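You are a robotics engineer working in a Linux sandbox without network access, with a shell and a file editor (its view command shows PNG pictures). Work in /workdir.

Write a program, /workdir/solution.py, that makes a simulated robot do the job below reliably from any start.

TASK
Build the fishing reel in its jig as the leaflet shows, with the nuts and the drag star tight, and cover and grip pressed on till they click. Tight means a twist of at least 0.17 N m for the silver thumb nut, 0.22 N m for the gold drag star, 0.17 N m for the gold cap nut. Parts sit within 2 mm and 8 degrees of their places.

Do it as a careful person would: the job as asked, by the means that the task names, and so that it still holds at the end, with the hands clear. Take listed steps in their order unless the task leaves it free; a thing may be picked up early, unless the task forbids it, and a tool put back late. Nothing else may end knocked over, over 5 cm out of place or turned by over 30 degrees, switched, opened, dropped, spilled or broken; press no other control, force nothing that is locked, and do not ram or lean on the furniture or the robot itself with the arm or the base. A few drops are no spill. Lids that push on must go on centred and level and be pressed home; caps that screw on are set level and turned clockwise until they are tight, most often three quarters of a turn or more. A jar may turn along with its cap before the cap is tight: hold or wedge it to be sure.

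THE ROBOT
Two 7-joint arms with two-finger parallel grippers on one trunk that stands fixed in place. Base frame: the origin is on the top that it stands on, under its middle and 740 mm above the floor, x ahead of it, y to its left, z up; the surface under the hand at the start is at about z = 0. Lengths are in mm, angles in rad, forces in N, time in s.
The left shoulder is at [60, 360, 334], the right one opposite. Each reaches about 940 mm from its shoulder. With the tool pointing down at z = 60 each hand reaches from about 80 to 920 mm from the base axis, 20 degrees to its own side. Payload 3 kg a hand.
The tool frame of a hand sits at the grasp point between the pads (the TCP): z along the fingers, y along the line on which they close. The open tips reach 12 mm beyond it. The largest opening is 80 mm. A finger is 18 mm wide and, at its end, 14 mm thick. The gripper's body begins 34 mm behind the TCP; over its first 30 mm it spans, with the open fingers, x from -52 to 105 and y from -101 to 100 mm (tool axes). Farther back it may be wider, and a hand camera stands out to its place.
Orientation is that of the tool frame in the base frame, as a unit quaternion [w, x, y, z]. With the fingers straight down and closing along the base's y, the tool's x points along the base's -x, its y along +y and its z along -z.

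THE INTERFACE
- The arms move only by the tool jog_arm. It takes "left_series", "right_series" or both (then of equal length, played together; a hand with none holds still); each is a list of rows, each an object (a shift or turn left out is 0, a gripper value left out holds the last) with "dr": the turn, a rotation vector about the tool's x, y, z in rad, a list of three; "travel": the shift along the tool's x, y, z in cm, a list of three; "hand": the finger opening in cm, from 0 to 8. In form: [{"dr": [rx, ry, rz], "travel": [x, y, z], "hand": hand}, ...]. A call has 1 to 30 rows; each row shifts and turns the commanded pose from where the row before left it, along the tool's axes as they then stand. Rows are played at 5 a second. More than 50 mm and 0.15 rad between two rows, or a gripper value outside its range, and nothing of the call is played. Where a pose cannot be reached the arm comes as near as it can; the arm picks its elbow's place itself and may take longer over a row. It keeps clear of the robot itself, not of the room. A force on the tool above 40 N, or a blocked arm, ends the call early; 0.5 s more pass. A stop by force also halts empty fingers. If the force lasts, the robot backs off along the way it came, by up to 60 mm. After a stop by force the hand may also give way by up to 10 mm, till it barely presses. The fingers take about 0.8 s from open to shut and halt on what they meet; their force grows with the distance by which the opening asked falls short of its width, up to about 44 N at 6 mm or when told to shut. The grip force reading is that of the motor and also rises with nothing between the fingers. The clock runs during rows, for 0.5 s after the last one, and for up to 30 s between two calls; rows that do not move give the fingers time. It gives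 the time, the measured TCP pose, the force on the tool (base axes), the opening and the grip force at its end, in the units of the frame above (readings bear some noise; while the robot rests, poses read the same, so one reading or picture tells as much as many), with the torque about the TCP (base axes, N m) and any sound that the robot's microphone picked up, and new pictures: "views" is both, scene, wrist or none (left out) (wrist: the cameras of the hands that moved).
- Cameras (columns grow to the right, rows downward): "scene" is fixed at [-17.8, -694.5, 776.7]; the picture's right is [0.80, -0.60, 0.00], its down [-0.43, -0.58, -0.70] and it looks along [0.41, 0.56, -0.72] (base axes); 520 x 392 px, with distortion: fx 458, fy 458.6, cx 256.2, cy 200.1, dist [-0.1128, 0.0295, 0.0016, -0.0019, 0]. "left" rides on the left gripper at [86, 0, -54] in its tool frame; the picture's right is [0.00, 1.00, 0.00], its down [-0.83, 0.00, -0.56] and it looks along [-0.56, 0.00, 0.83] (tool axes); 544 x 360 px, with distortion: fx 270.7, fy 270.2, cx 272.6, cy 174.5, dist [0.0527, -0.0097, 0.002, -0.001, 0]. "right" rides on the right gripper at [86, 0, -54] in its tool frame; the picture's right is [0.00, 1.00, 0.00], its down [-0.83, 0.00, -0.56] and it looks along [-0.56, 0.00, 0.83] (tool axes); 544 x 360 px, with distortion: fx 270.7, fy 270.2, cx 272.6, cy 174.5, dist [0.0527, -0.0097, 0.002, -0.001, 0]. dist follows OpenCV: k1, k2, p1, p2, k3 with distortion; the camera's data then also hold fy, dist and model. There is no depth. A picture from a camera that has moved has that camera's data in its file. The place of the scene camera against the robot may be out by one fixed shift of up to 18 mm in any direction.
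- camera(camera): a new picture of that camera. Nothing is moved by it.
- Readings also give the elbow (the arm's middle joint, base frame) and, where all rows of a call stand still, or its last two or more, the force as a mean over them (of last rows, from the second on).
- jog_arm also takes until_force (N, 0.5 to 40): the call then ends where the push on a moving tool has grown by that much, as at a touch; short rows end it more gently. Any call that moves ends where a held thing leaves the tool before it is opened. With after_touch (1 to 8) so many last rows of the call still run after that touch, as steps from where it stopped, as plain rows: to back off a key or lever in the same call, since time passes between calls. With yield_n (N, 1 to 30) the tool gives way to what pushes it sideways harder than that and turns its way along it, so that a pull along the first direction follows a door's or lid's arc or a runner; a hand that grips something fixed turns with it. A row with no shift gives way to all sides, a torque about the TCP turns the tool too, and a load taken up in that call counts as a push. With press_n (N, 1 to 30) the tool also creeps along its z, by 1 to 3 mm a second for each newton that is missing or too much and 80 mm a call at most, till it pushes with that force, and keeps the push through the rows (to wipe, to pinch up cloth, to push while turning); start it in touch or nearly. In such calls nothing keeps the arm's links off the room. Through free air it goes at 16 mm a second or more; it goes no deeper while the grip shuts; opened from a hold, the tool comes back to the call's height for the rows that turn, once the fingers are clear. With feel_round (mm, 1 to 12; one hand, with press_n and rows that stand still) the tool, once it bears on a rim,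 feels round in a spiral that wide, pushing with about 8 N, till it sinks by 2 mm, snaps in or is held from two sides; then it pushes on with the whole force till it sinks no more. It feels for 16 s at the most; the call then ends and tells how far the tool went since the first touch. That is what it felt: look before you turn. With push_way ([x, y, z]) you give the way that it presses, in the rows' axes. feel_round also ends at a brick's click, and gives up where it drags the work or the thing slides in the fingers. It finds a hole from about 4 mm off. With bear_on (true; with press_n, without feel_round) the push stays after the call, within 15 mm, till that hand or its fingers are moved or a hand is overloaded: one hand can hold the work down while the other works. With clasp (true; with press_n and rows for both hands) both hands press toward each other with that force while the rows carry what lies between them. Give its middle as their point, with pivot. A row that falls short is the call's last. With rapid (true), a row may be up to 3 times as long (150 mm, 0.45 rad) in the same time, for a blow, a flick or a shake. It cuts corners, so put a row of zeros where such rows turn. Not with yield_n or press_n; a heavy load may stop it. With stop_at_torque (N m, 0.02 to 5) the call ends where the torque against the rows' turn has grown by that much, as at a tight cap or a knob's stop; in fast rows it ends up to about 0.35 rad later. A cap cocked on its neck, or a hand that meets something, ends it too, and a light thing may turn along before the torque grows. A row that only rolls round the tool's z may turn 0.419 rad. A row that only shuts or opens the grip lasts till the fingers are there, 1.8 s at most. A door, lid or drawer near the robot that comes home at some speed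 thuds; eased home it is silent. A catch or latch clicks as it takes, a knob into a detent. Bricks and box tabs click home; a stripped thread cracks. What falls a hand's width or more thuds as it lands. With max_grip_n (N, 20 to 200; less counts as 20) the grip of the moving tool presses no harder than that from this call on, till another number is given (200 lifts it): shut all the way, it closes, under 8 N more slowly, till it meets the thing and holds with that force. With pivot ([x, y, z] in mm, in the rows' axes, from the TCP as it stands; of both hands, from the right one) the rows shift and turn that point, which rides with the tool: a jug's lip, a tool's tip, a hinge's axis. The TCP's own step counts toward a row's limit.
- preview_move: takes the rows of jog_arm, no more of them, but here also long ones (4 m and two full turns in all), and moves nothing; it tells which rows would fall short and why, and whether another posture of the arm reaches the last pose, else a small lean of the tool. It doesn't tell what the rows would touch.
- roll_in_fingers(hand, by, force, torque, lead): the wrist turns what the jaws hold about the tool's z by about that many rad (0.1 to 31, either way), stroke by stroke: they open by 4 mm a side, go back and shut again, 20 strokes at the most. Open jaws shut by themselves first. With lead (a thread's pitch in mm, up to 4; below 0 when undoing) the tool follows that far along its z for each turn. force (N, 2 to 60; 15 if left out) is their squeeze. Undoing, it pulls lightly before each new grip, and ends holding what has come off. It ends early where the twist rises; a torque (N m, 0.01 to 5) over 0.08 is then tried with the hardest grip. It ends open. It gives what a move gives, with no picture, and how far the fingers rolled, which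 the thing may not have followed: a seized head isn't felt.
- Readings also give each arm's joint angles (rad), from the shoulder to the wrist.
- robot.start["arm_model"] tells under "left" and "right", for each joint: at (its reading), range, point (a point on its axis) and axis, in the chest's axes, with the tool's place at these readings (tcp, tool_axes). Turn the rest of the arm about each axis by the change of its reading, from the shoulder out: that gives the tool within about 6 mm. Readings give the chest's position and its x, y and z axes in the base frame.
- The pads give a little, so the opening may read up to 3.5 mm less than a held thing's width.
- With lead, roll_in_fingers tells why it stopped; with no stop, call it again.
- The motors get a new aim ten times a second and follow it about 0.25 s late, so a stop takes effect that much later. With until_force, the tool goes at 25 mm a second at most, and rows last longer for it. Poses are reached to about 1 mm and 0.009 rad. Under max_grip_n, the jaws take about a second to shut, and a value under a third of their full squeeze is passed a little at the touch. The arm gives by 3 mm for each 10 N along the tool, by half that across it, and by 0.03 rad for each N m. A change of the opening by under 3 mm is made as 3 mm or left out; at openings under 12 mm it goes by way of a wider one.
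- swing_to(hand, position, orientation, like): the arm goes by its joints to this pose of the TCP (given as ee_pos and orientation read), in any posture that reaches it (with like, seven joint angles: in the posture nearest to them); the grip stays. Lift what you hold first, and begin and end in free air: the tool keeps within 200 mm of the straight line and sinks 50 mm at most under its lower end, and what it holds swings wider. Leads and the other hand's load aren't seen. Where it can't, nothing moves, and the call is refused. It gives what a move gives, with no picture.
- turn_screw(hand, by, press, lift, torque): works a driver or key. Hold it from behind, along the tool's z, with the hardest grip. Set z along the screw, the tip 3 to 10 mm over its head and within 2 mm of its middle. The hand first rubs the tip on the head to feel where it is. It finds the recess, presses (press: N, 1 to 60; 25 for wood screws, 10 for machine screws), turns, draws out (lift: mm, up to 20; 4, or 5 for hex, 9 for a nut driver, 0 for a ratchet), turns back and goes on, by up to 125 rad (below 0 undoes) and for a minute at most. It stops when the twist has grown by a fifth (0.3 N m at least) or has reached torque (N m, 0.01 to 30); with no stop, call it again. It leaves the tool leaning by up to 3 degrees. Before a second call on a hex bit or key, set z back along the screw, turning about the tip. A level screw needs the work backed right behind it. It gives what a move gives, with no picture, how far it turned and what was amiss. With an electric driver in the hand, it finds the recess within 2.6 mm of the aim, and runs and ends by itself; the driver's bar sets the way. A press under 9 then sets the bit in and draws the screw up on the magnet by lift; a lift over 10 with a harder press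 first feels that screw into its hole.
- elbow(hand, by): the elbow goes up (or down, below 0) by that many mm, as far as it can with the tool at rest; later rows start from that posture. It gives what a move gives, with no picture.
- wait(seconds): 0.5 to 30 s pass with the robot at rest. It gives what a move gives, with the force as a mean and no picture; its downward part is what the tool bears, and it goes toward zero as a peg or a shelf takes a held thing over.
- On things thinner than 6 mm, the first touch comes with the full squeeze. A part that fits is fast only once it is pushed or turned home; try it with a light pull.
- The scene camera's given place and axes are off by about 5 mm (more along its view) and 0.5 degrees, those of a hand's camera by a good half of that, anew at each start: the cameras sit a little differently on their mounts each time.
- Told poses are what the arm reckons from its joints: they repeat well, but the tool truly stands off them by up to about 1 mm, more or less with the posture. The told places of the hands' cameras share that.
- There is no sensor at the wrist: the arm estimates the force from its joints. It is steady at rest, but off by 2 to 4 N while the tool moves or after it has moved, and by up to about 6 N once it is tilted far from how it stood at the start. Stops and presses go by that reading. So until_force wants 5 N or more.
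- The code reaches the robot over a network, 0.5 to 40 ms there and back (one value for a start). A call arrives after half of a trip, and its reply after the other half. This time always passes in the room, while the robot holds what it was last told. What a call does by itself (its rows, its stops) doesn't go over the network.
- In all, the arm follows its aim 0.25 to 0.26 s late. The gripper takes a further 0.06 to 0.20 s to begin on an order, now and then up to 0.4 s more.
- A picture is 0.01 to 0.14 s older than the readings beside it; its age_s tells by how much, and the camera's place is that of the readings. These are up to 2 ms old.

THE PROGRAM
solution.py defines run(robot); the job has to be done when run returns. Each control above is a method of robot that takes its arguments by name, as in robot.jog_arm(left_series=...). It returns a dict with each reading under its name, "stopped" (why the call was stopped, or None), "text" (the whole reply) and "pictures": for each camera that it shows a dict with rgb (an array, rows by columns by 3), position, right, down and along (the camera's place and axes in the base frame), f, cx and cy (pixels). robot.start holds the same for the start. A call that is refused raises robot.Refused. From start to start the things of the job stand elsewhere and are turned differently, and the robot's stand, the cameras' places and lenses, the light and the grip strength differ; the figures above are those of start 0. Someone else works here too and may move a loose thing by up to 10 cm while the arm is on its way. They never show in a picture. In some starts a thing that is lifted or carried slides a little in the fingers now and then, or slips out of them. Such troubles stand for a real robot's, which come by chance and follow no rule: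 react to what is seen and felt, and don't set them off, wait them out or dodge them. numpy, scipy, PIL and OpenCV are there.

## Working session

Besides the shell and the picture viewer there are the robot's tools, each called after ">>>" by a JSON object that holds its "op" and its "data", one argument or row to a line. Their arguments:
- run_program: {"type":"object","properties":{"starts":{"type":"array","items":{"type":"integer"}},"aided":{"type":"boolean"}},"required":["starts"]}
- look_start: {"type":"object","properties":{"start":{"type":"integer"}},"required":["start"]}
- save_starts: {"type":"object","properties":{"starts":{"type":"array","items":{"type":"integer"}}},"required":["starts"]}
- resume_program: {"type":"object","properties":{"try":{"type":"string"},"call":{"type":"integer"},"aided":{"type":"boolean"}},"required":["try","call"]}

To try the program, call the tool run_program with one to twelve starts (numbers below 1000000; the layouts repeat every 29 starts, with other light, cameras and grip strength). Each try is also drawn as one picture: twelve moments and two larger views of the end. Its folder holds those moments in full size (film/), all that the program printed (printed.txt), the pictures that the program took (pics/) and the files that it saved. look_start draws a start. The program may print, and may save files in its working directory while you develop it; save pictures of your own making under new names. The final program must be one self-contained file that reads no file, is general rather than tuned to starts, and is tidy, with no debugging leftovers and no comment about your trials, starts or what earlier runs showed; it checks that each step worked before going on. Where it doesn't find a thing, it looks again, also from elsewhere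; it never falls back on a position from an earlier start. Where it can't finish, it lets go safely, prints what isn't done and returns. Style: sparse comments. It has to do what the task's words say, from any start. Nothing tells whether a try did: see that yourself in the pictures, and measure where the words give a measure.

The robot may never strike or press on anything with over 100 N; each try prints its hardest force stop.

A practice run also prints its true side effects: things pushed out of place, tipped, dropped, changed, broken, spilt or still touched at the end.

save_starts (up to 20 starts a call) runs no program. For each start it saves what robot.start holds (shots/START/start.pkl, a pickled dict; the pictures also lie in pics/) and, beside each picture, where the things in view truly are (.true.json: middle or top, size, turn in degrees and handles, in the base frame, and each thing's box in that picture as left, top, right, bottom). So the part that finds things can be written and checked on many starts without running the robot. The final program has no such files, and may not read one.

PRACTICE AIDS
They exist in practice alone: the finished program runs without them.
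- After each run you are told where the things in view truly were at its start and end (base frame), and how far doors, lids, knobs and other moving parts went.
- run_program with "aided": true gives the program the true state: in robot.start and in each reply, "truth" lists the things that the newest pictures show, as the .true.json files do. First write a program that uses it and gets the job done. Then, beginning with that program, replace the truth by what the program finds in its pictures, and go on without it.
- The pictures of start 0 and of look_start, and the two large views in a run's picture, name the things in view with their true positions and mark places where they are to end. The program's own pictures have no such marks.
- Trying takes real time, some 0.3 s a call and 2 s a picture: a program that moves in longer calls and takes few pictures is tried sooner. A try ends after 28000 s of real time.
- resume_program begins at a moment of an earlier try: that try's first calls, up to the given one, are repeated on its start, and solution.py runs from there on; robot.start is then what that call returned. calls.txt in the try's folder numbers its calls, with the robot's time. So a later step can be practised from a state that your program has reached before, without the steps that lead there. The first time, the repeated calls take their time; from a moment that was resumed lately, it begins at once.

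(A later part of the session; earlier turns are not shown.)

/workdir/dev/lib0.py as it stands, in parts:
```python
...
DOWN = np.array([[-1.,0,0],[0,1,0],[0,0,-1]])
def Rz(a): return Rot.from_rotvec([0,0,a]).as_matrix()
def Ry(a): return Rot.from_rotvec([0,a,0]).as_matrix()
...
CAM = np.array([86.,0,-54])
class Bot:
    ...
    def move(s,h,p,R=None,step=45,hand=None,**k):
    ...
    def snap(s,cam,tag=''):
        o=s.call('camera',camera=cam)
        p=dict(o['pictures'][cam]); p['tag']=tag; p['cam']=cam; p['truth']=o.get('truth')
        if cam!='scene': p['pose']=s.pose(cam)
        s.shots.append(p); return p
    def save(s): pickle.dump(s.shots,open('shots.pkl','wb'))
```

>>> {"op": "run_program", "data": {
  "starts": [1],
  "aided": true
}}

```text
start 1: the program ran to its end; ended at 21 s after 25 calls; force stops 0; side effects: none; picture: runs/003_start1/film.png
truly, at the start (base frame, mm): green braid spool middle [406.0, 472.0, 46.0], turned 4.0 degrees; reel head plate middle [288.0, 231.0, 48.0], turned 122.0 degrees; steel pinion middle [456.0, -59.0, 6.0], turned 94.0 degrees; brass main gear middle [457.0, -116.0, 15.0], turned -71.0 degrees; flanged drag sleeve middle [266.0, -451.0, 9.0], turned -165.0 degrees; crank arm middle [416.0, -345.0, 27.0], turned 80.0 degrees; black gear cover middle [249.0, -367.0, 23.0], turned -95.0 degrees; gold drag star middle [544.0, -268.0, 6.0], turned -130.0 degrees; parts board middle [355.0, -265.0, 11.0], turned -90.0 degrees; leaflet middle [589.0, 0.0, 133.0], turned -90.0 degrees
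truly, at the end (base frame, mm): green braid spool middle [406.0, 472.0, 46.0], turned 4.0 degrees; reel head plate middle [288.0, 231.0, 48.0], turned 122.0 degrees; steel pinion middle [456.0, -59.0, 6.0], turned 94.0 degrees; brass main gear middle [457.0, -116.0, 15.0], turned -71.0 degrees; black drag washer middle [350.0, -140.0, 19.0], turned -90.0 degrees; steel drag washer middle [350.0, -210.0, 20.0], turned -90.0 degrees; black drag washer middle [350.0, -280.0, 19.0], turned -90.0 degrees; flanged drag sleeve middle [266.0, -451.0, 9.0], turned -165.0 degrees; crank arm middle [416.0, -345.0, 27.0], turned 80.0 degrees; silver thumb nut middle [385.0, 55.0, 7.0], turned 179.0 degrees; silver thumb nut middle [501.0, 328.0, 7.0], turned -145.0 degrees; black gear cover middle [249.0, -367.0, 23.0], turned -95.0 degrees; gold drag star middle [544.0, -268.0, 6.0], turned -130.0 degrees; leaflet middle [589.0, 0.0, 133.0], turned -90.0 degrees; reel tail plate middle [285.0, 0.0, 62.0], turned -90.0 degrees; parts board middle [355.0, -265.0, 11.0], turned -90.0 degrees

right_contact_force: [3.4, 1.1, 1.2]
right_torque: [0.06, 0.2, -0.15]
right_finger_gap: 80.0
right_finger_force: 0.0
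right_joint angles: [-0.08, -0.646, -0.087, 2.683, -0.056, 1.101, -0.126]
right_elbow: [-64.9, -357.0, 636.1]
right joints allow a turn about the tool's z of: [3.142, -4.363]
chest position: [-0.1, -0.0, 334.0]
chest axes: [[1.0, 0.0, 0.0], [0.0, 1.0, 0.0], [0.0, 0.0, 1.0]]
left to [450 150 400] err [-0.1  0.2  0.1] [ 0.    -0.002  0.   ] F [1.1, 0.4, -0.8] t 3.0 q [0.236, -0.374, 0.229, 2.276, 0.087, 1.23, 0.421]
[[-0.87461971  0.          0.48480962]
 [ 0.          1.          0.        ]
 [-0.48480962  0.         -0.87461971]]
left to [380   0 300] err [-0.4  0.1  0.2] [-0.0024  0.0031  0.0014] F [0.7, 0.8, 0.2] t 4.5 q [0.148, -0.379, 0.77, 2.573, -0.26, 0.546, 1.127]
left to [557.2 130.  275.1] err [0.25 0.   0.49] [ 0.0024  0.0026 -0.0014] F [-0.5, 1.8, 0.2] t 6.2 q [-0.152, -0.075, 0.576, 2.452, -0.531, 0.333, 0.899]
left to [557.2   0.  275.1] err [ 0.75 -0.2  -0.01] [0.0072 0.0007 0.0039] F [0.7, 1.8, 0.0] t 7.4 q [-0.005, 0.169, 0.675, 2.159, -0.803, 0.579, 1.269]
left to [ 557.2 -130.   275.1] err [-0.55  0.6   0.79] [-0.0072 -0.0076 -0.0039] F [1.5, 2.2, -0.5] t 9.3 q [0.257, 0.449, 0.656, 1.801, -0.932, 0.813, 1.422]
left to [ 519.  -130.   199.5] err [ 0.1  -1.    0.74] [-0.0048  0.0026 -0.0054] F [2.1, 2.4, -0.8] t 11.0 q [0.297, 0.51, 0.63, 1.901, -1.084, 0.745, 1.618]
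left to [519.    0.  199.5] err [-1.2   0.6   0.64] [ 0.0024 -0.0013 -0.0014] F [1.6, 0.8, -1.7] t 12.1 q [0.091, 0.234, 0.586, 2.264, -1.073, 0.489, 1.562]
left to [519.  130.  199.5] err [-1.   -0.3   0.24] [ 0.0004 -0.0032  0.0063] F [1.7, 0.7, 0.3] t 13.3 q [-0.075, 0.033, 0.471, 2.524, -1.079, 0.234, 1.417]
left to [487.5 130.  137.2] err [ 0.1  -0.1   0.64] [-0.0019  0.005  -0.0005] F [1.3, 2.0, 1.2] t 14.2 q [-0.031, 0.166, 0.431, 2.51, -1.553, 0.244, 1.869]
left to [487.5   0.  137.2] err [-0.4   0.5  -0.86] [0.0034 0.0026 0.0029] F [1.0, 2.2, -1.7] t 15.4 q [0.112, 0.351, 0.585, 2.29, -1.351, 0.496, 1.845]
left to [ 487.5 -130.   137.2] err [ 0.4   0.5  -0.36] [0.0053 0.0026 0.0034] F [2.2, 3.5, -0.5] t 16.5 q [0.332, 0.592, 0.614, 1.95, -1.244, 0.73, 1.805]
left to [300   0 300] err [-0.6  0.9 -1.9] [-0.0067 -0.0032 -0.0059] F [1.7, 2.4, -1.7] t 18.6 q [0.454, -0.506, 0.646, 2.69, -0.246, 0.62, 1.255]
left to [400   0 300] err [-0.8  0.6  0.6] [ 0.002 -0.004  0.002] F [1.2, 2.3, -0.1] t 20.7 q [0.456, -0.131, 0.353, 2.297, 0.051, 0.967, 0.778]
taken
```

```bash
cd /workdir; ls -R runs/003_start1 | head -60; cat runs/003_start1/calls.txt | head -5; python3 -c "
import pickle, numpy as np, cv2
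S=pickle.load(open('runs/003_start1/shots.pkl','rb'))
ims=[s['rgb'][::-1,::-1] for s in S]
cv2.imwrite('/tmp/m.png',np.vstack([np.hstack([ims[0],ims[-1]]),np.hstack([ims[2],ims[5]])])[:,:,::-1])
print(S[-1]['truth'])
"
```

```text
runs/003_start1:
calls.txt
film
film.png
pics
printed.txt
shots.pkl
solution.py

runs/003_start1/film:
00_0s.png
01_0s.png
02_6s.png
03_6s.png
04_6s.png
05_12s.png
06_12s.png
07_19s.png
08_19s.png
09_19s.png
10_21s.png
11_21s.png

runs/003_start1/pics:
000_left.json
000_left.png
000_right.json
000_right.png
000_scene.json
000_scene.png
004_left.json
004_left.png
007_left.json
007_left.png
009_left.json
009_left.png
011_left.json
011_left.png
013_left.json
013_left.png
016_left.json
016_left.png
018_left.json
018_left.png
020_left.json
020_left.png
022_left.json
022_left.png
024_left.json
024_left.png
028_left.json
028_left.png
1 1.3 s jog_arm
2 3.0 s jog_arm
3 4.5 s jog_arm
4 4.5 s camera
5 6.2 s jog_arm
[{'name': 'green braid spool', 'centre': [406.0, 472.0, 46.0], 'size': [71.0, 71.0, 92.0], 'yaw': 4.0, 'tilt': 0, 'foot_top_z': [0.0, 92.0]}, {'name': 'reel head plate', 'centre': [288.0, 231.0, 48.0], 'size': [104.0, 104.0, 75.0], 'yaw': 122.0, 'tilt': 0, 'foot_top_z': [10.0, 85.0]}, {'name': 'steel pinion', 'centre': [456.0, -59.0, 6.0], 'size': [14.0, 14.0, 12.0], 'yaw': 94.0, 'tilt': 0, 'foot_top_z': [0.0, 12.0]}, {'name': 'brass main gear', 'centre': [457.0, -116.0, 15.0], 'size': [34.0, 34.0, 10.0], 'yaw': -71.0, 'tilt': 0, 'foot_top_z': [10.0, 20.0]}, {'name': 'black drag washer', 'centre': [350.0, -140.0, 19.0], 'size': [30.0, 30.0, 3.0], 'yaw': -90.0, 'tilt': 0, 'foot_top_z': [18.0, 21.0]}, {'name': 'steel drag washer', 'centre': [350.0, -210.0, 20.0], 'size': [30.0, 30.0, 3.0], 'yaw': -90.0, 'tilt': 0, 'foot_top_z': [18.0, 21.0]}, {'name':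 'black drag washer', 'centre': [350.0, -280.0, 19.0], 'size': [30.0, 30.0, 3.0], 'yaw': -90.0, 'tilt': 0, 'foot_top_z': [18.0, 21.0]}, {'name': 'flanged drag sleeve', 'centre': [266.0, -451.0, 9.0], 'size': [30.0, 30.0, 17.0], 'yaw': -165.0, 'tilt': 0, 'foot_top_z': [0.0, 17.0]}, {'name': 'crank arm', 'centre': [416.0, -345.0, 27.0], 'size': [18.0, 95.0, 30.0], 'yaw': 80.0, 'tilt': 28, 'foot_top_z': [10.0, 45.0]}, {'name': 'silver thumb nut', 'centre': [385.0, 55.0, 7.0], 'size': [25.0, 25.0, 14.0], 'yaw': 179.0, 'tilt': 0, 'foot_top_z': [0.0, 14.0]}, {'name': 'silver thumb nut', 'centre': [501.0, 328.0, 7.0], 'size': [25.0, 25.0, 14.0], 'yaw': -145.0, 'tilt': 0, 'foot_top_z': [0.0, 14.0]}, {'name': 'black gear cover', 'centre': [249.0, -367.0, 23.0], 'size': [43.0, 58.0, 25.0], 'yaw': -95.0, 'tilt': 0, 'foot_top_z': [10.0, 35.0]}, {'name': 'gold drag star', 'centre': [544.0, -268.0, 6.0], 'size': [50.0, 52.0, 12.0], 'yaw': -130.0, 'tilt': 0, 'foot_top_z': [0.0, 12.0]}, {'name': 'leaflet', 'centre': [589.0, 0.0, 133.0], 'size': [420.0, 193.0, 265.0], 'yaw': -90.0, 'tilt': 0, 'foot_top_z': [0.0, 265.0]}, {'name': 'reel tail plate', 'centre': [285.0, 0.0, 62.0], 'size': [104.0, 104.0, 99.0], 'yaw': -90.0, 'tilt': 0, 'foot_top_z': [12.0, 111.0]}, {'name': 'parts board', 'centre': [355.0, -265.0, 11.0], 'size': [320.0, 220.0, 22.0], 'yaw': -90.0, 'tilt': 0, 'foot_top_z': [0.0, 22.0]}]
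```

View /tmp/m.png

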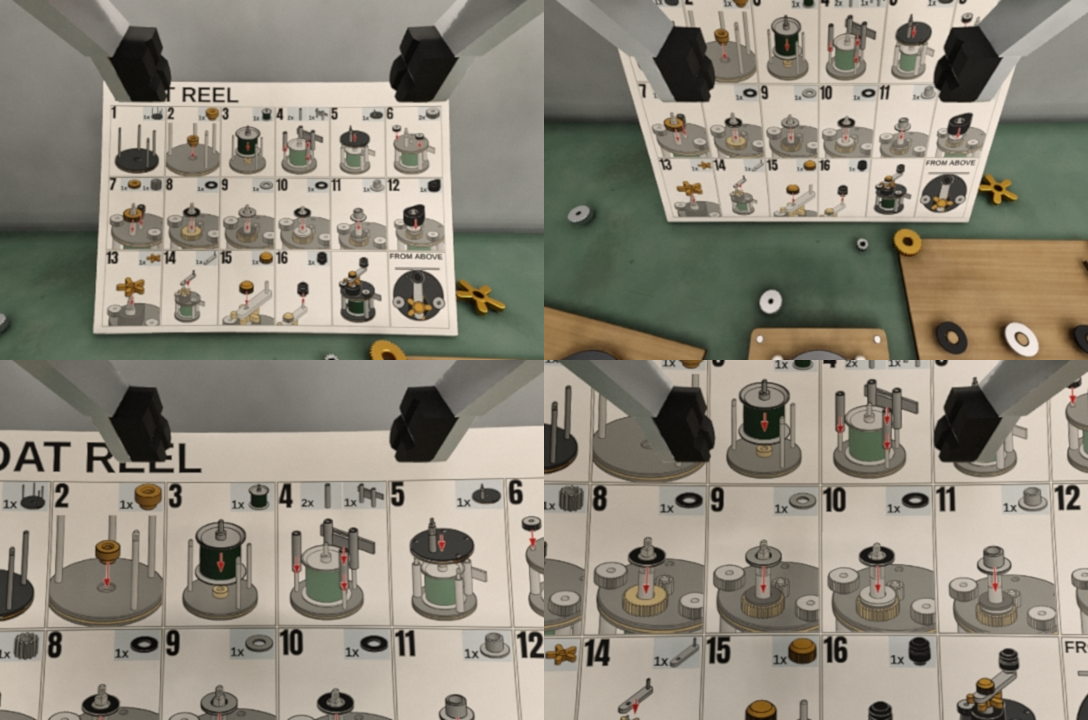

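```bash
cd /workdir; python3 -c "
import pickle, numpy as np, cv2
S=pickle.load(open('runs/003_start1/shots.pkl','rb'))
ims=[s['rgb'][::-1,::-1] for s in S]
def up(i): return cv2.resize(ims[i][100:],None,fx=3,fy=3,interpolation=cv2.INTER_LANCZOS4)
cv2.imwrite('/tmp/a.png',np.vstack([up(1)[:560],up(3)[:560]])[:,:,::-1])
cv2.imwrite('/tmp/b.png',np.vstack([up(6)[40:560],up(4)[40:560]])[:,:,::-1])
cv2.imwrite('/tmp/c.png',np.vstack([up(7)[100:680],up(9)[100:680]])[:,:,::-1])
"
```

```text
(no output)
```

View /tmp/a.png

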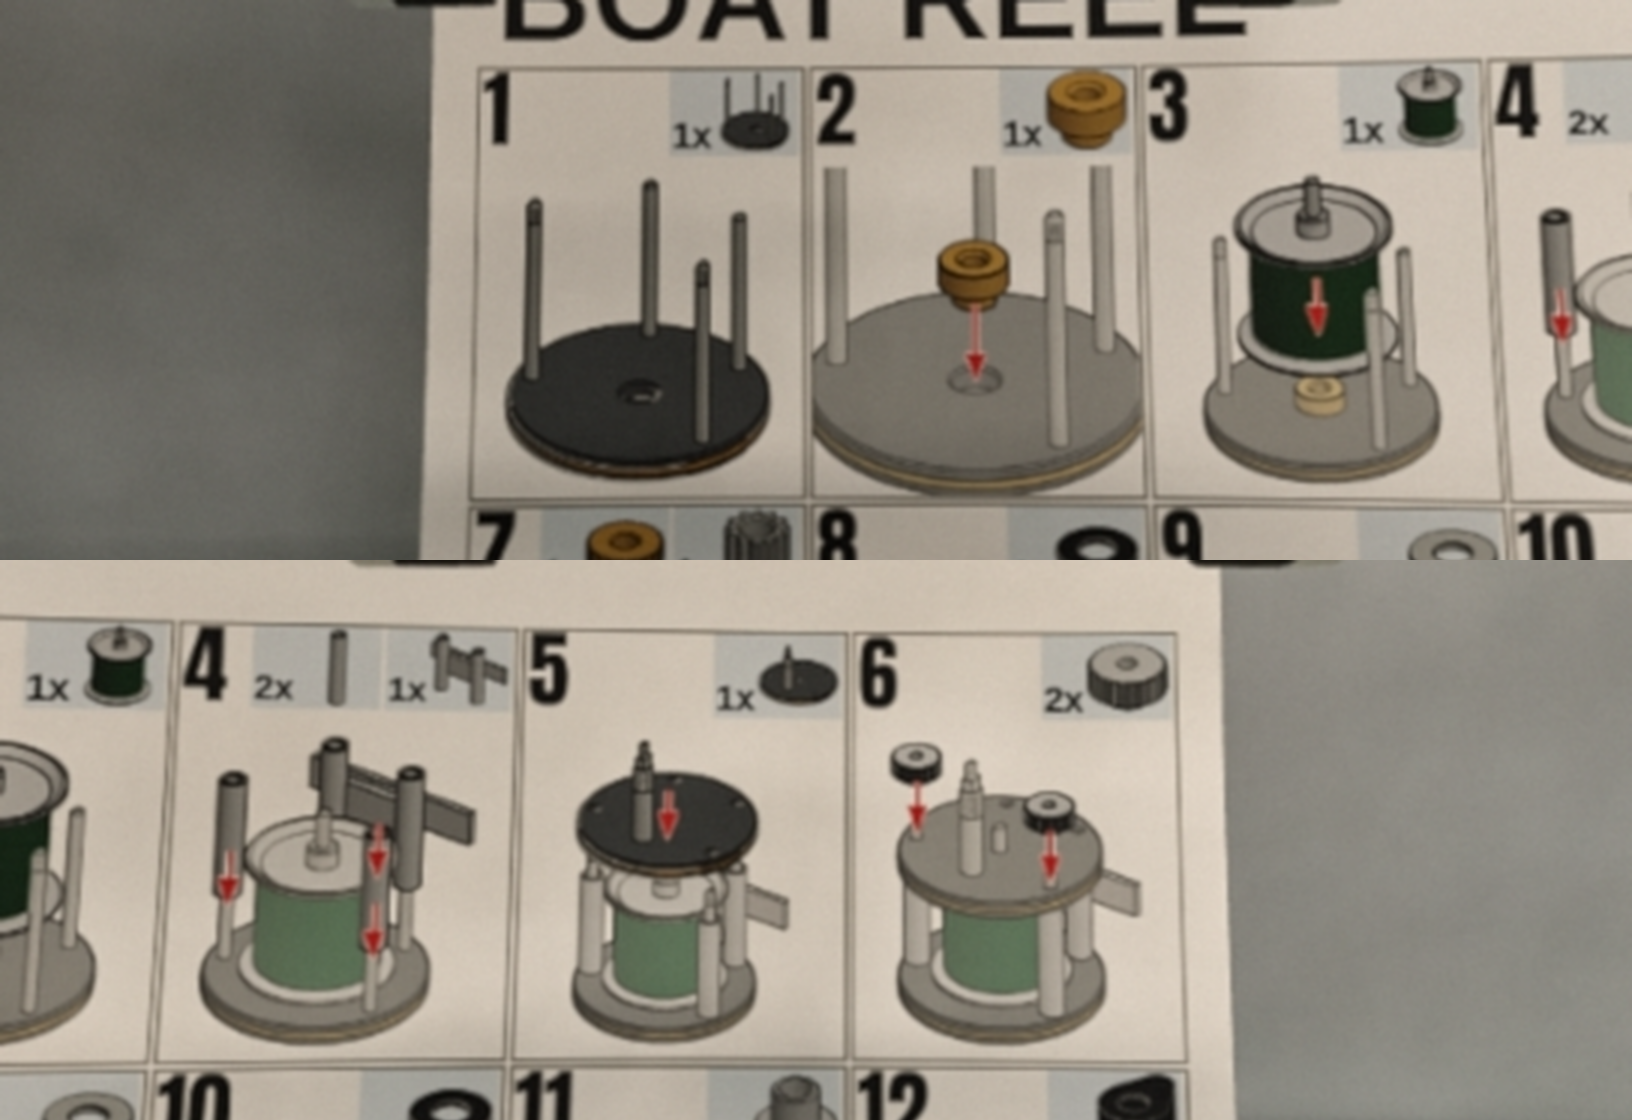

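View /tmp/b.png

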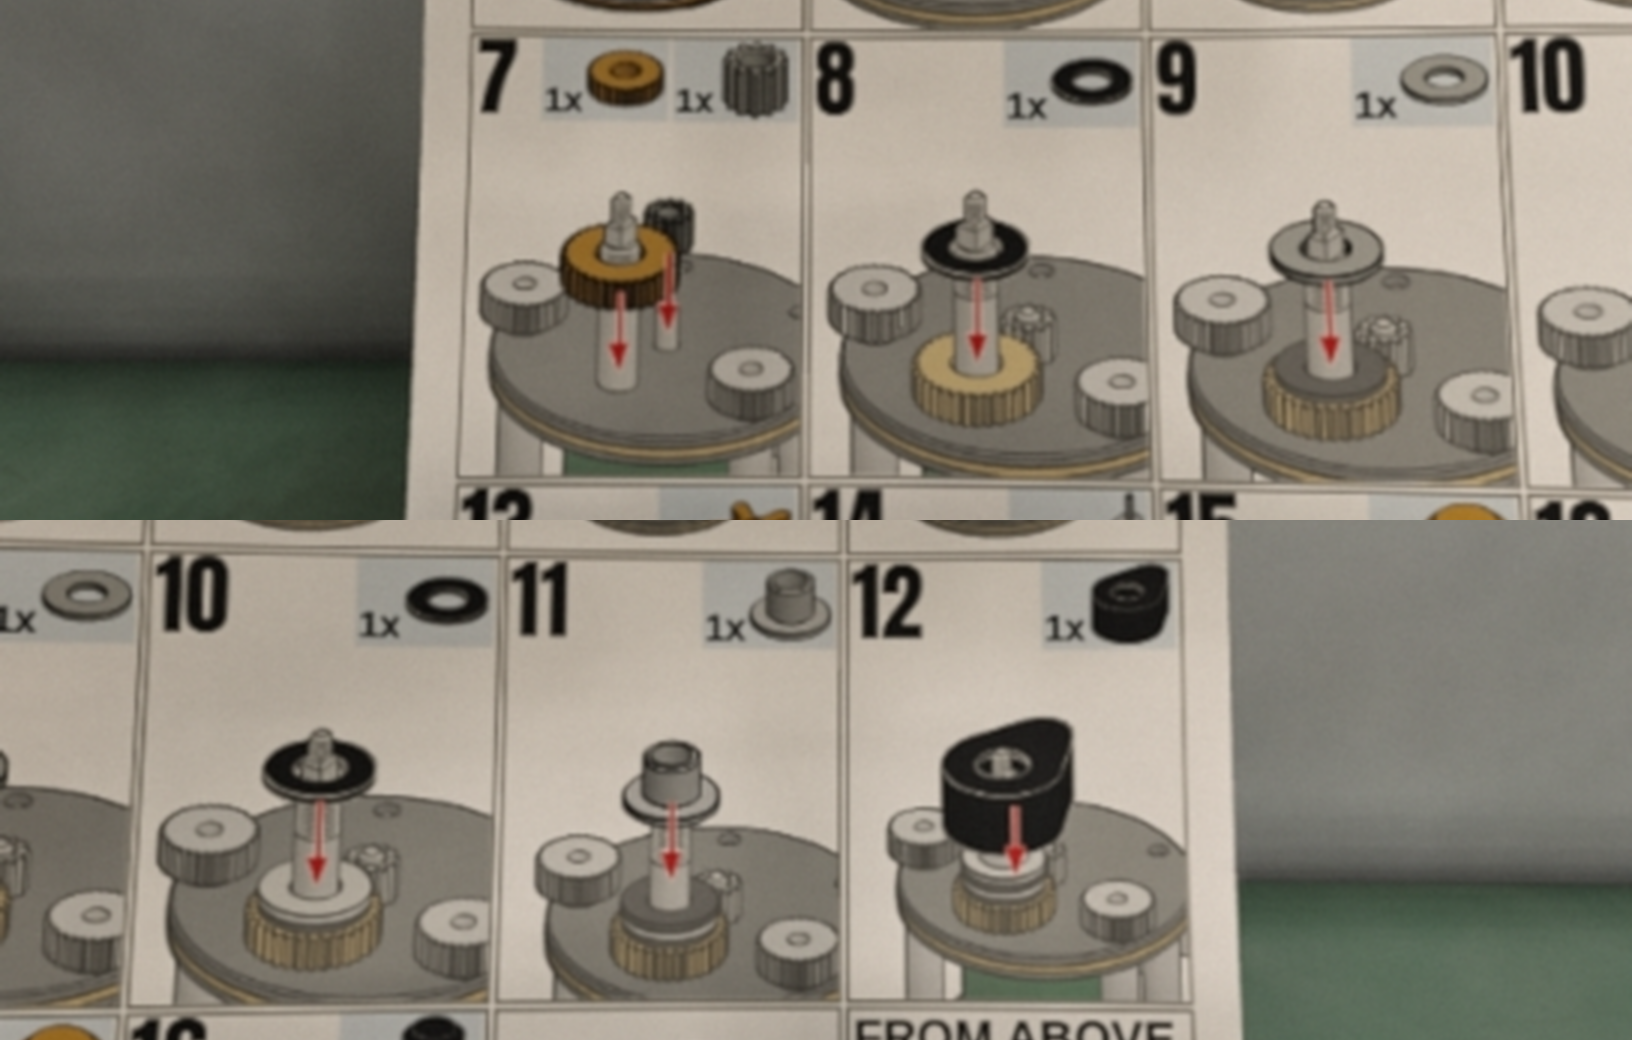

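View /tmp/c.png

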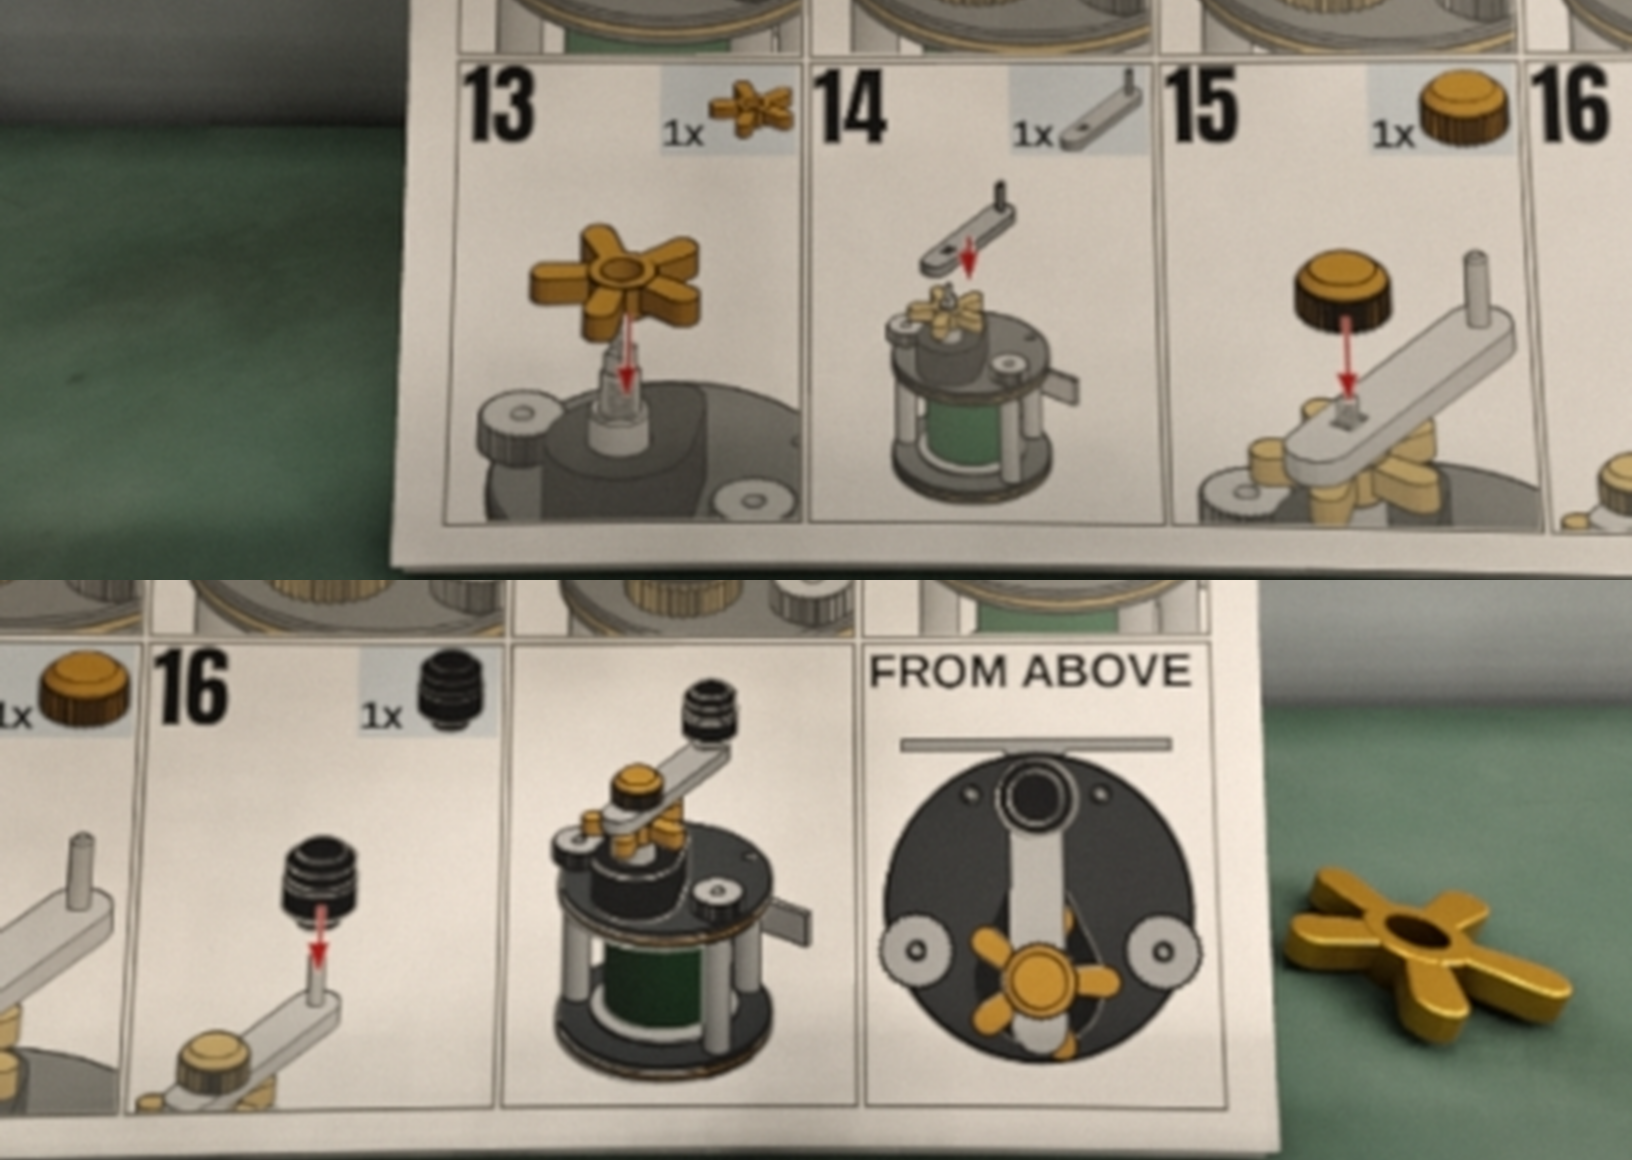

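View /workdir/runs/003_start1/film.png

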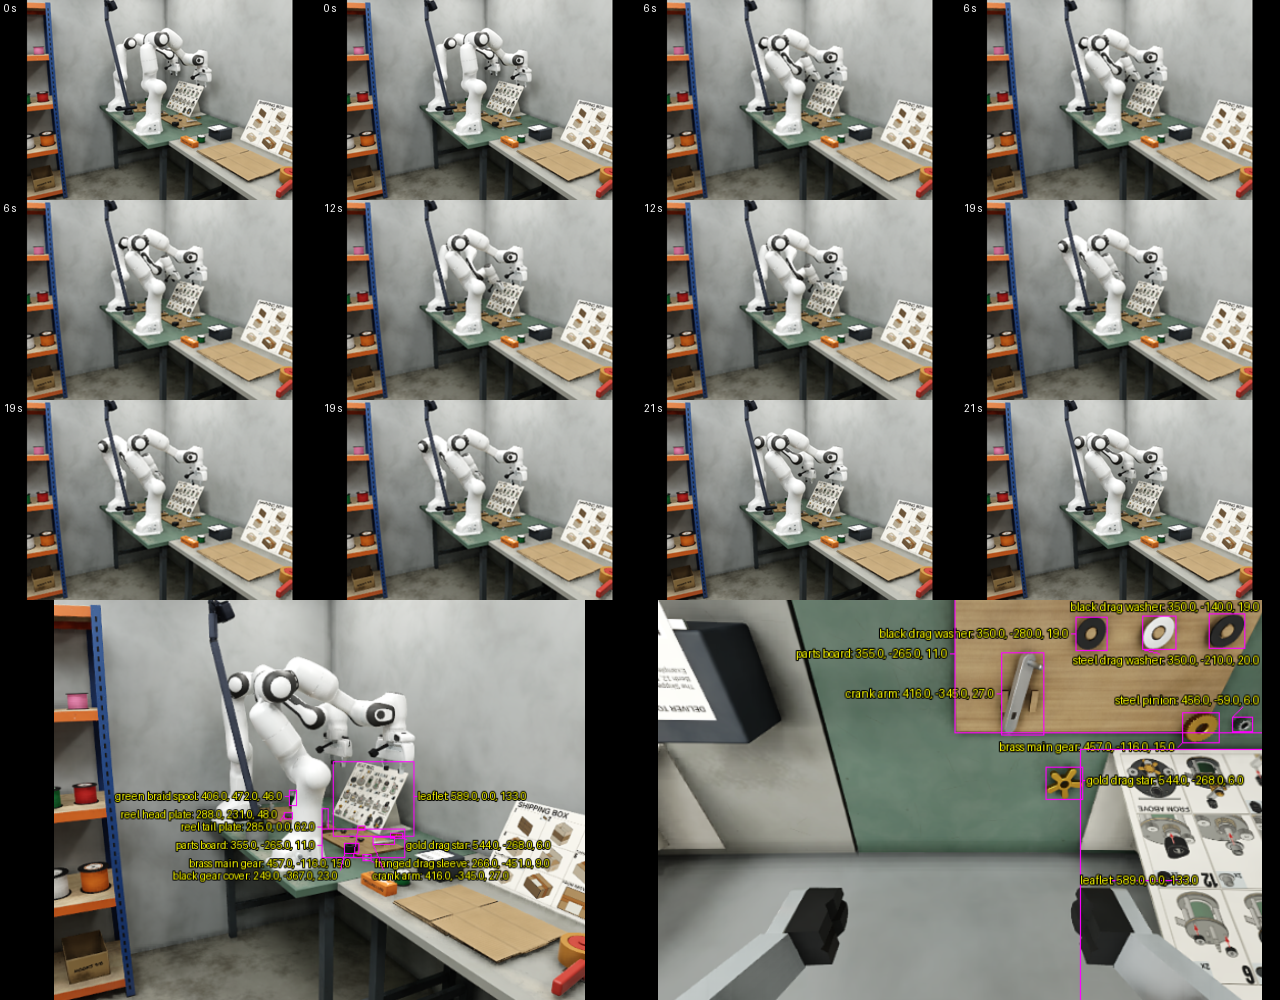

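```bash
cd /workdir; cat > dev/e2.py <<'E'
AL=np.array([-0.563,0,0.826])
def look(b,h,target,dist,off,yaw,tag):
    # off: camera angle from the vertical; yaw: heading of the view
    R=Rz(np.radians(yaw))@Ry(np.radians(34.3-off))@DOWN
    cam=np.array(target,float)-R@AL*dist
    b.move(h,cam-R@CAM,R)
    return b.snap(h,tag)
def run(robot):
    b=Bot(robot)
    b.move('right',[400,-420,350],DOWN)
    b.move('left',[420,250,350],DOWN)
    for t in ([380,420,0],[220,400,0],[220,130,0],[380,130,0]):
        look(b,'left',t,380,10,0,'survey')
    for yaw,off,d in ((0,5,220),(0,40,210),(-60,45,210),(-120,45,210)):
        look(b,'left',[285,0,50],d,off,yaw,'jig')
    b.move('left',[350,250,250],Rz(-1.)@DOWN)
    for yaw,off,d in ((-60,45,170),(0,5,170),(0,45,170),(60,45,170),(120,45,170)):
        look(b,'left',[352,301,23],d,off,yaw,'foot')
    b.move('left',[350,250,250],DOWN)
    look(b,'left',[409,152,40],180,5,0,'head')
    look(b,'left',[409,152,60],170,45,0,'head')
    look(b,'left',[503,306,70],170,45,0,'spool')
    look(b,'left',[290,215,60],170,45,0,'pillar')
    b.move('left',[420,350,350],DOWN)
    for t in ([380,-400,0],[220,-400,0],[220,-130,0],[380,-130,0]):
        look(b,'right',t,380,10,0,'survey')
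    b.move('right',[350,-150,350],Rz(np.pi/2)@Ry(np.radians(34.3-90))@DOWN)
    b.move('left',[350,150,300],DOWN)
    b.snap('right','hand')
    b.move('left',[350,150,300],Rz(-np.pi/2)@DOWN)
    b.snap('right','hand')
    b.move('left',[350,150,300],Rz(-np.pi/4)@DOWN)
    b.snap('right','hand')
    b.save()
E
cat dev/lib0.py dev/e2.py > solution.py
cat > dev/mos.py <<'E'
import pickle,sys,numpy as np,cv2
def mosaic(ims,cols,out,scale=1):
    ims=[cv2.resize(i,None,fx=scale,fy=scale,interpolation=cv2.INTER_CUBIC) if scale!=1 else i for i in ims]
    h=max(i.shape[0] for i in ims); w=max(i.shape[1] for i in ims)
    ims=[np.pad(i,((0,h-i.shape[0]),(0,w-i.shape[1]),(0,0))) for i in ims]
    while len(ims)%cols: ims.append(ims[0]*0)
    m=np.vstack([np.hstack(ims[i:i+cols]) for i in range(0,len(ims),cols)])
    cv2.imwrite(out,m[:,:,::-1])
if __name__=='__main__':
    S=pickle.load(open(sys.argv[1]+'/shots.pkl','rb'))
    sel=[s for s in S if s['tag'] in sys.argv[2].split(',')]
    mosaic([s['rgb'][::-1,::-1] for s in sel],int(sys.argv[3]),'/tmp/m.png',float(sys.argv[4]) if len(sys.argv)>4 else 1)
E
```

```text
(no output)
```

>>> {"op": "run_program", "data": {
  "starts": [2],
  "aided": true
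}}

```text
start 2: the program ran to its end; ended at 63 s after 54 calls; force stops 0; side effects: none; picture: runs/004_start2/film.png
truly, at the start (base frame, mm): brass spool bush middle [233.0, 311.0, 8.0], turned -142.0 degrees; green braid spool middle [503.0, 306.0, 46.0], turned -27.0 degrees; reel foot middle [352.0, 301.0, 23.0], turned 59.0 degrees; frame pillar middle [290.0, 242.0, 42.0], turned -89.0 degrees; frame pillar middle [291.0, 187.0, 42.0], turned -89.0 degrees; reel head plate middle [409.0, 152.0, 48.0], turned -89.0 degrees; steel pinion middle [146.0, -110.0, 6.0], turned 53.0 degrees; brass main gear middle [510.0, -441.0, 5.0], turned 46.0 degrees; black drag washer middle [350.0, -140.0, 19.0], turned -90.0 degrees; steel drag washer middle [350.0, -210.0, 20.0], turned -90.0 degrees; black drag washer middle [350.0, -280.0, 19.0], turned -90.0 degrees; flanged drag sleeve middle [185.0, -312.0, 9.0], turned 101.0 degrees; crank arm middle [433.0, -104.0, 25.0], turned -133.0 degrees; silver thumb nut middle [220.0, 126.0, 7.0], turned -68.0 degrees; silver thumb nut middle [332.0, 407.0, 17.0], turned 109.0 degrees; black gear cover middle [426.0, -5.0, 13.0], turned -144.0 degrees
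truly, at the end (base frame, mm): brass spool bush middle [233.0, 311.0, 8.0], turned -142.0 degrees; green braid spool middle [503.0, 306.0, 46.0], turned -27.0 degrees; reel foot middle [352.0, 301.0, 23.0], turned 59.0 degrees; frame pillar middle [290.0, 242.0, 42.0], turned -89.0 degrees; frame pillar middle [291.0, 187.0, 42.0], turned -89.0 degrees; reel head plate middle [409.0, 152.0, 48.0], turned -89.0 degrees; steel pinion middle [146.0, -110.0, 6.0], turned 53.0 degrees; brass main gear middle [510.0, -441.0, 5.0], turned 46.0 degrees; black drag washer middle [350.0, -140.0, 19.0], turned -90.0 degrees; steel drag washer middle [350.0, -210.0, 20.0], turned -90.0 degrees; black drag washer middle [350.0, -280.0, 19.0], turned -90.0 degrees; flanged drag sleeve middle [185.0, -312.0, 9.0], turned 101.0 degrees; crank arm middle [433.0, -104.0, 25.0], turned -133.0 degrees; silver thumb nut middle [332.0, 407.0, 17.0], turned 109.0 degrees; black gear cover middle [426.0, -5.0, 13.0], turned -144.0 degrees; gold drag star middle [291.0, -419.0, 16.0], turned -59.0 degrees
75, -0.703]
left to [339.2 278.8 106.1] err [ 0.59 -0.44  0.19] [-0.0022  0.005   0.0026] F [0.6, 1.7, -2.2] t 29.6 q [-0.752, -0.976, 1.628, 2.953, 1.374, 0.826, 0.604]
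left to [364.8 278.8 106.1] err [-0.29 -0.14 -0.61] [ 0.0046 -0.0022  0.0035] F [-0.3, -1.5, -0.3] t 31.8 q [-0.991, -0.993, 1.632, 2.796, 1.183, 1.009, 1.637]
left to [350 250 250] err [-0.6  0.7  0.5] [-0.006  0.    -0.008] F [0.8, 0.2, 0.4] t 35.5 q [-0.422, -0.916, 0.834, 2.864, 0.717, 1.117, -0.206]
left to [442.  152.  130.1] err [ 0.04  0.   -0.37] [ 0.0034  0.0043 -0.0029] F [2.0, 0.2, 0.6] t 37.2 q [-1.689, -0.524, 2.089, 2.229, 0.641, 1.274, -0.049]
left to [383.4 152.  143.1] err [0.59 0.5  0.09] [-0.0027 -0.0056  0.0078] F [4.8, -0.9, -0.3] t 39.0 q [-0.579, -0.353, 1.377, 2.831, 0.723, 0.319, 0.134]
left to [477.4 306.  153.1] err [-0.41 -1.2   0.59] [-0.0022 -0.0014  0.0018] F [1.8, 1.0, -1.0] t 41.2 q [-1.002, -0.171, 1.237, 2.763, 0.442, 0.276, -0.169]
left to [264.4 215.  143.1] err [62.49 27.1   2.59] [ 0.0042  0.0025 -0.0016] F [2.2, 0.9, 1.3] t 44.8 q [-0.497, -1.393, 1.52, 3.033, 1.571, 1.227, -0.407]
left to [420 350 350] err [ 0.4  0.  -0.1] [ 0.002  0.004 -0.006] F [3.5, -1.6, -1.4] t 47.3 q [-1.073, -1.018, 0.88, 2.541, 0.719, 1.443, -0.623]
right to [ 370.3 -400.   289.5] err [-0.24 -0.3  -0.  ] [ 0.0004 -0.005   0.002 ] F [-0.6, 0.9, -0.1] t 48.6 q [-0.021, -0.412, -0.079, 2.564, -0.068, 1.407, -0.061]
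right to [ 210.3 -400.   289.5] err [ 0.16  1.2  -0.6 ] [ 0.0007 -0.003  -0.0063] F [0.2, -0.4, -0.1] t 49.9 q [-0.077, -1.045, -0.084, 2.953, -0.112, 1.653, -0.082]
right to [ 210.3 -130.   289.5] err [-0.64 -0.1   0.3 ] [-0.0098  0.0032  0.0021] F [-0.6, -1.1, -0.7] t 51.6 q [0.304, -0.709, 0.457, 2.737, 0.524, 1.471, 0.445]
right to [ 370.3 -130.   289.5] err [ 1.16 -0.8   0.1 ] [0.0048 0.0032 0.0031] F [-2.4, 1.1, -1.2] t 53.0 q [0.113, -0.232, 0.401, 2.381, 0.295, 1.37, 0.367]
right to [ 350 -150  350] err [-0.6  0.5  0.3] [ 0.0039 -0.0031 -0.0032] F [-0.7, 1.0, -1.9] t 56.5 q [0.651, -0.813, -0.333, 2.902, 0.935, 0.843, -1.789]
left to [350 150 300] err [1.3 1.1 0.8] [-0.006 -0.002  0.   ] F [2.6, 0.7, 1.2] t 58.8 q [-0.628, -1.227, 1.044, 2.611, 0.956, 1.518, -0.175]
left to [350 150 300] err [ 0.2 -0.1 -0.9] [0.0057 0.     0.0014] F [1.8, -1.0, -2.6] t 61.7 q [-0.408, -0.946, 0.941, 2.642, 0.747, 1.281, -1.56]
left to [350 150 300] err [-0.1  0.2  0.3] [ 0.0018 -0.0008  0.0058] F [1.7, -1.9, -1.1] t 63.4 q [-0.527, -1.091, 1.005, 2.627, 0.862, 1.4, -0.871]
```

```bash
cd /workdir; python3 dev/mos.py runs/004_start2 survey 3; cp /tmp/m.png /tmp/a.png; python3 dev/mos.py runs/004_start2 hand 3;  cp /tmp/m.png /tmp/b.png; python3 - <<'E'
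import sys; sys.path.insert(0,'dev')
from mos import *
S=pickle.load(open('runs/004_start2/shots.pkl','rb'))
mosaic([s['rgb'][::-1,::-1][30:300,130:410] for s in S if s['tag']=='jig'],2,'/tmp/c.png',2.5)
E
```

```text
(no output)
```

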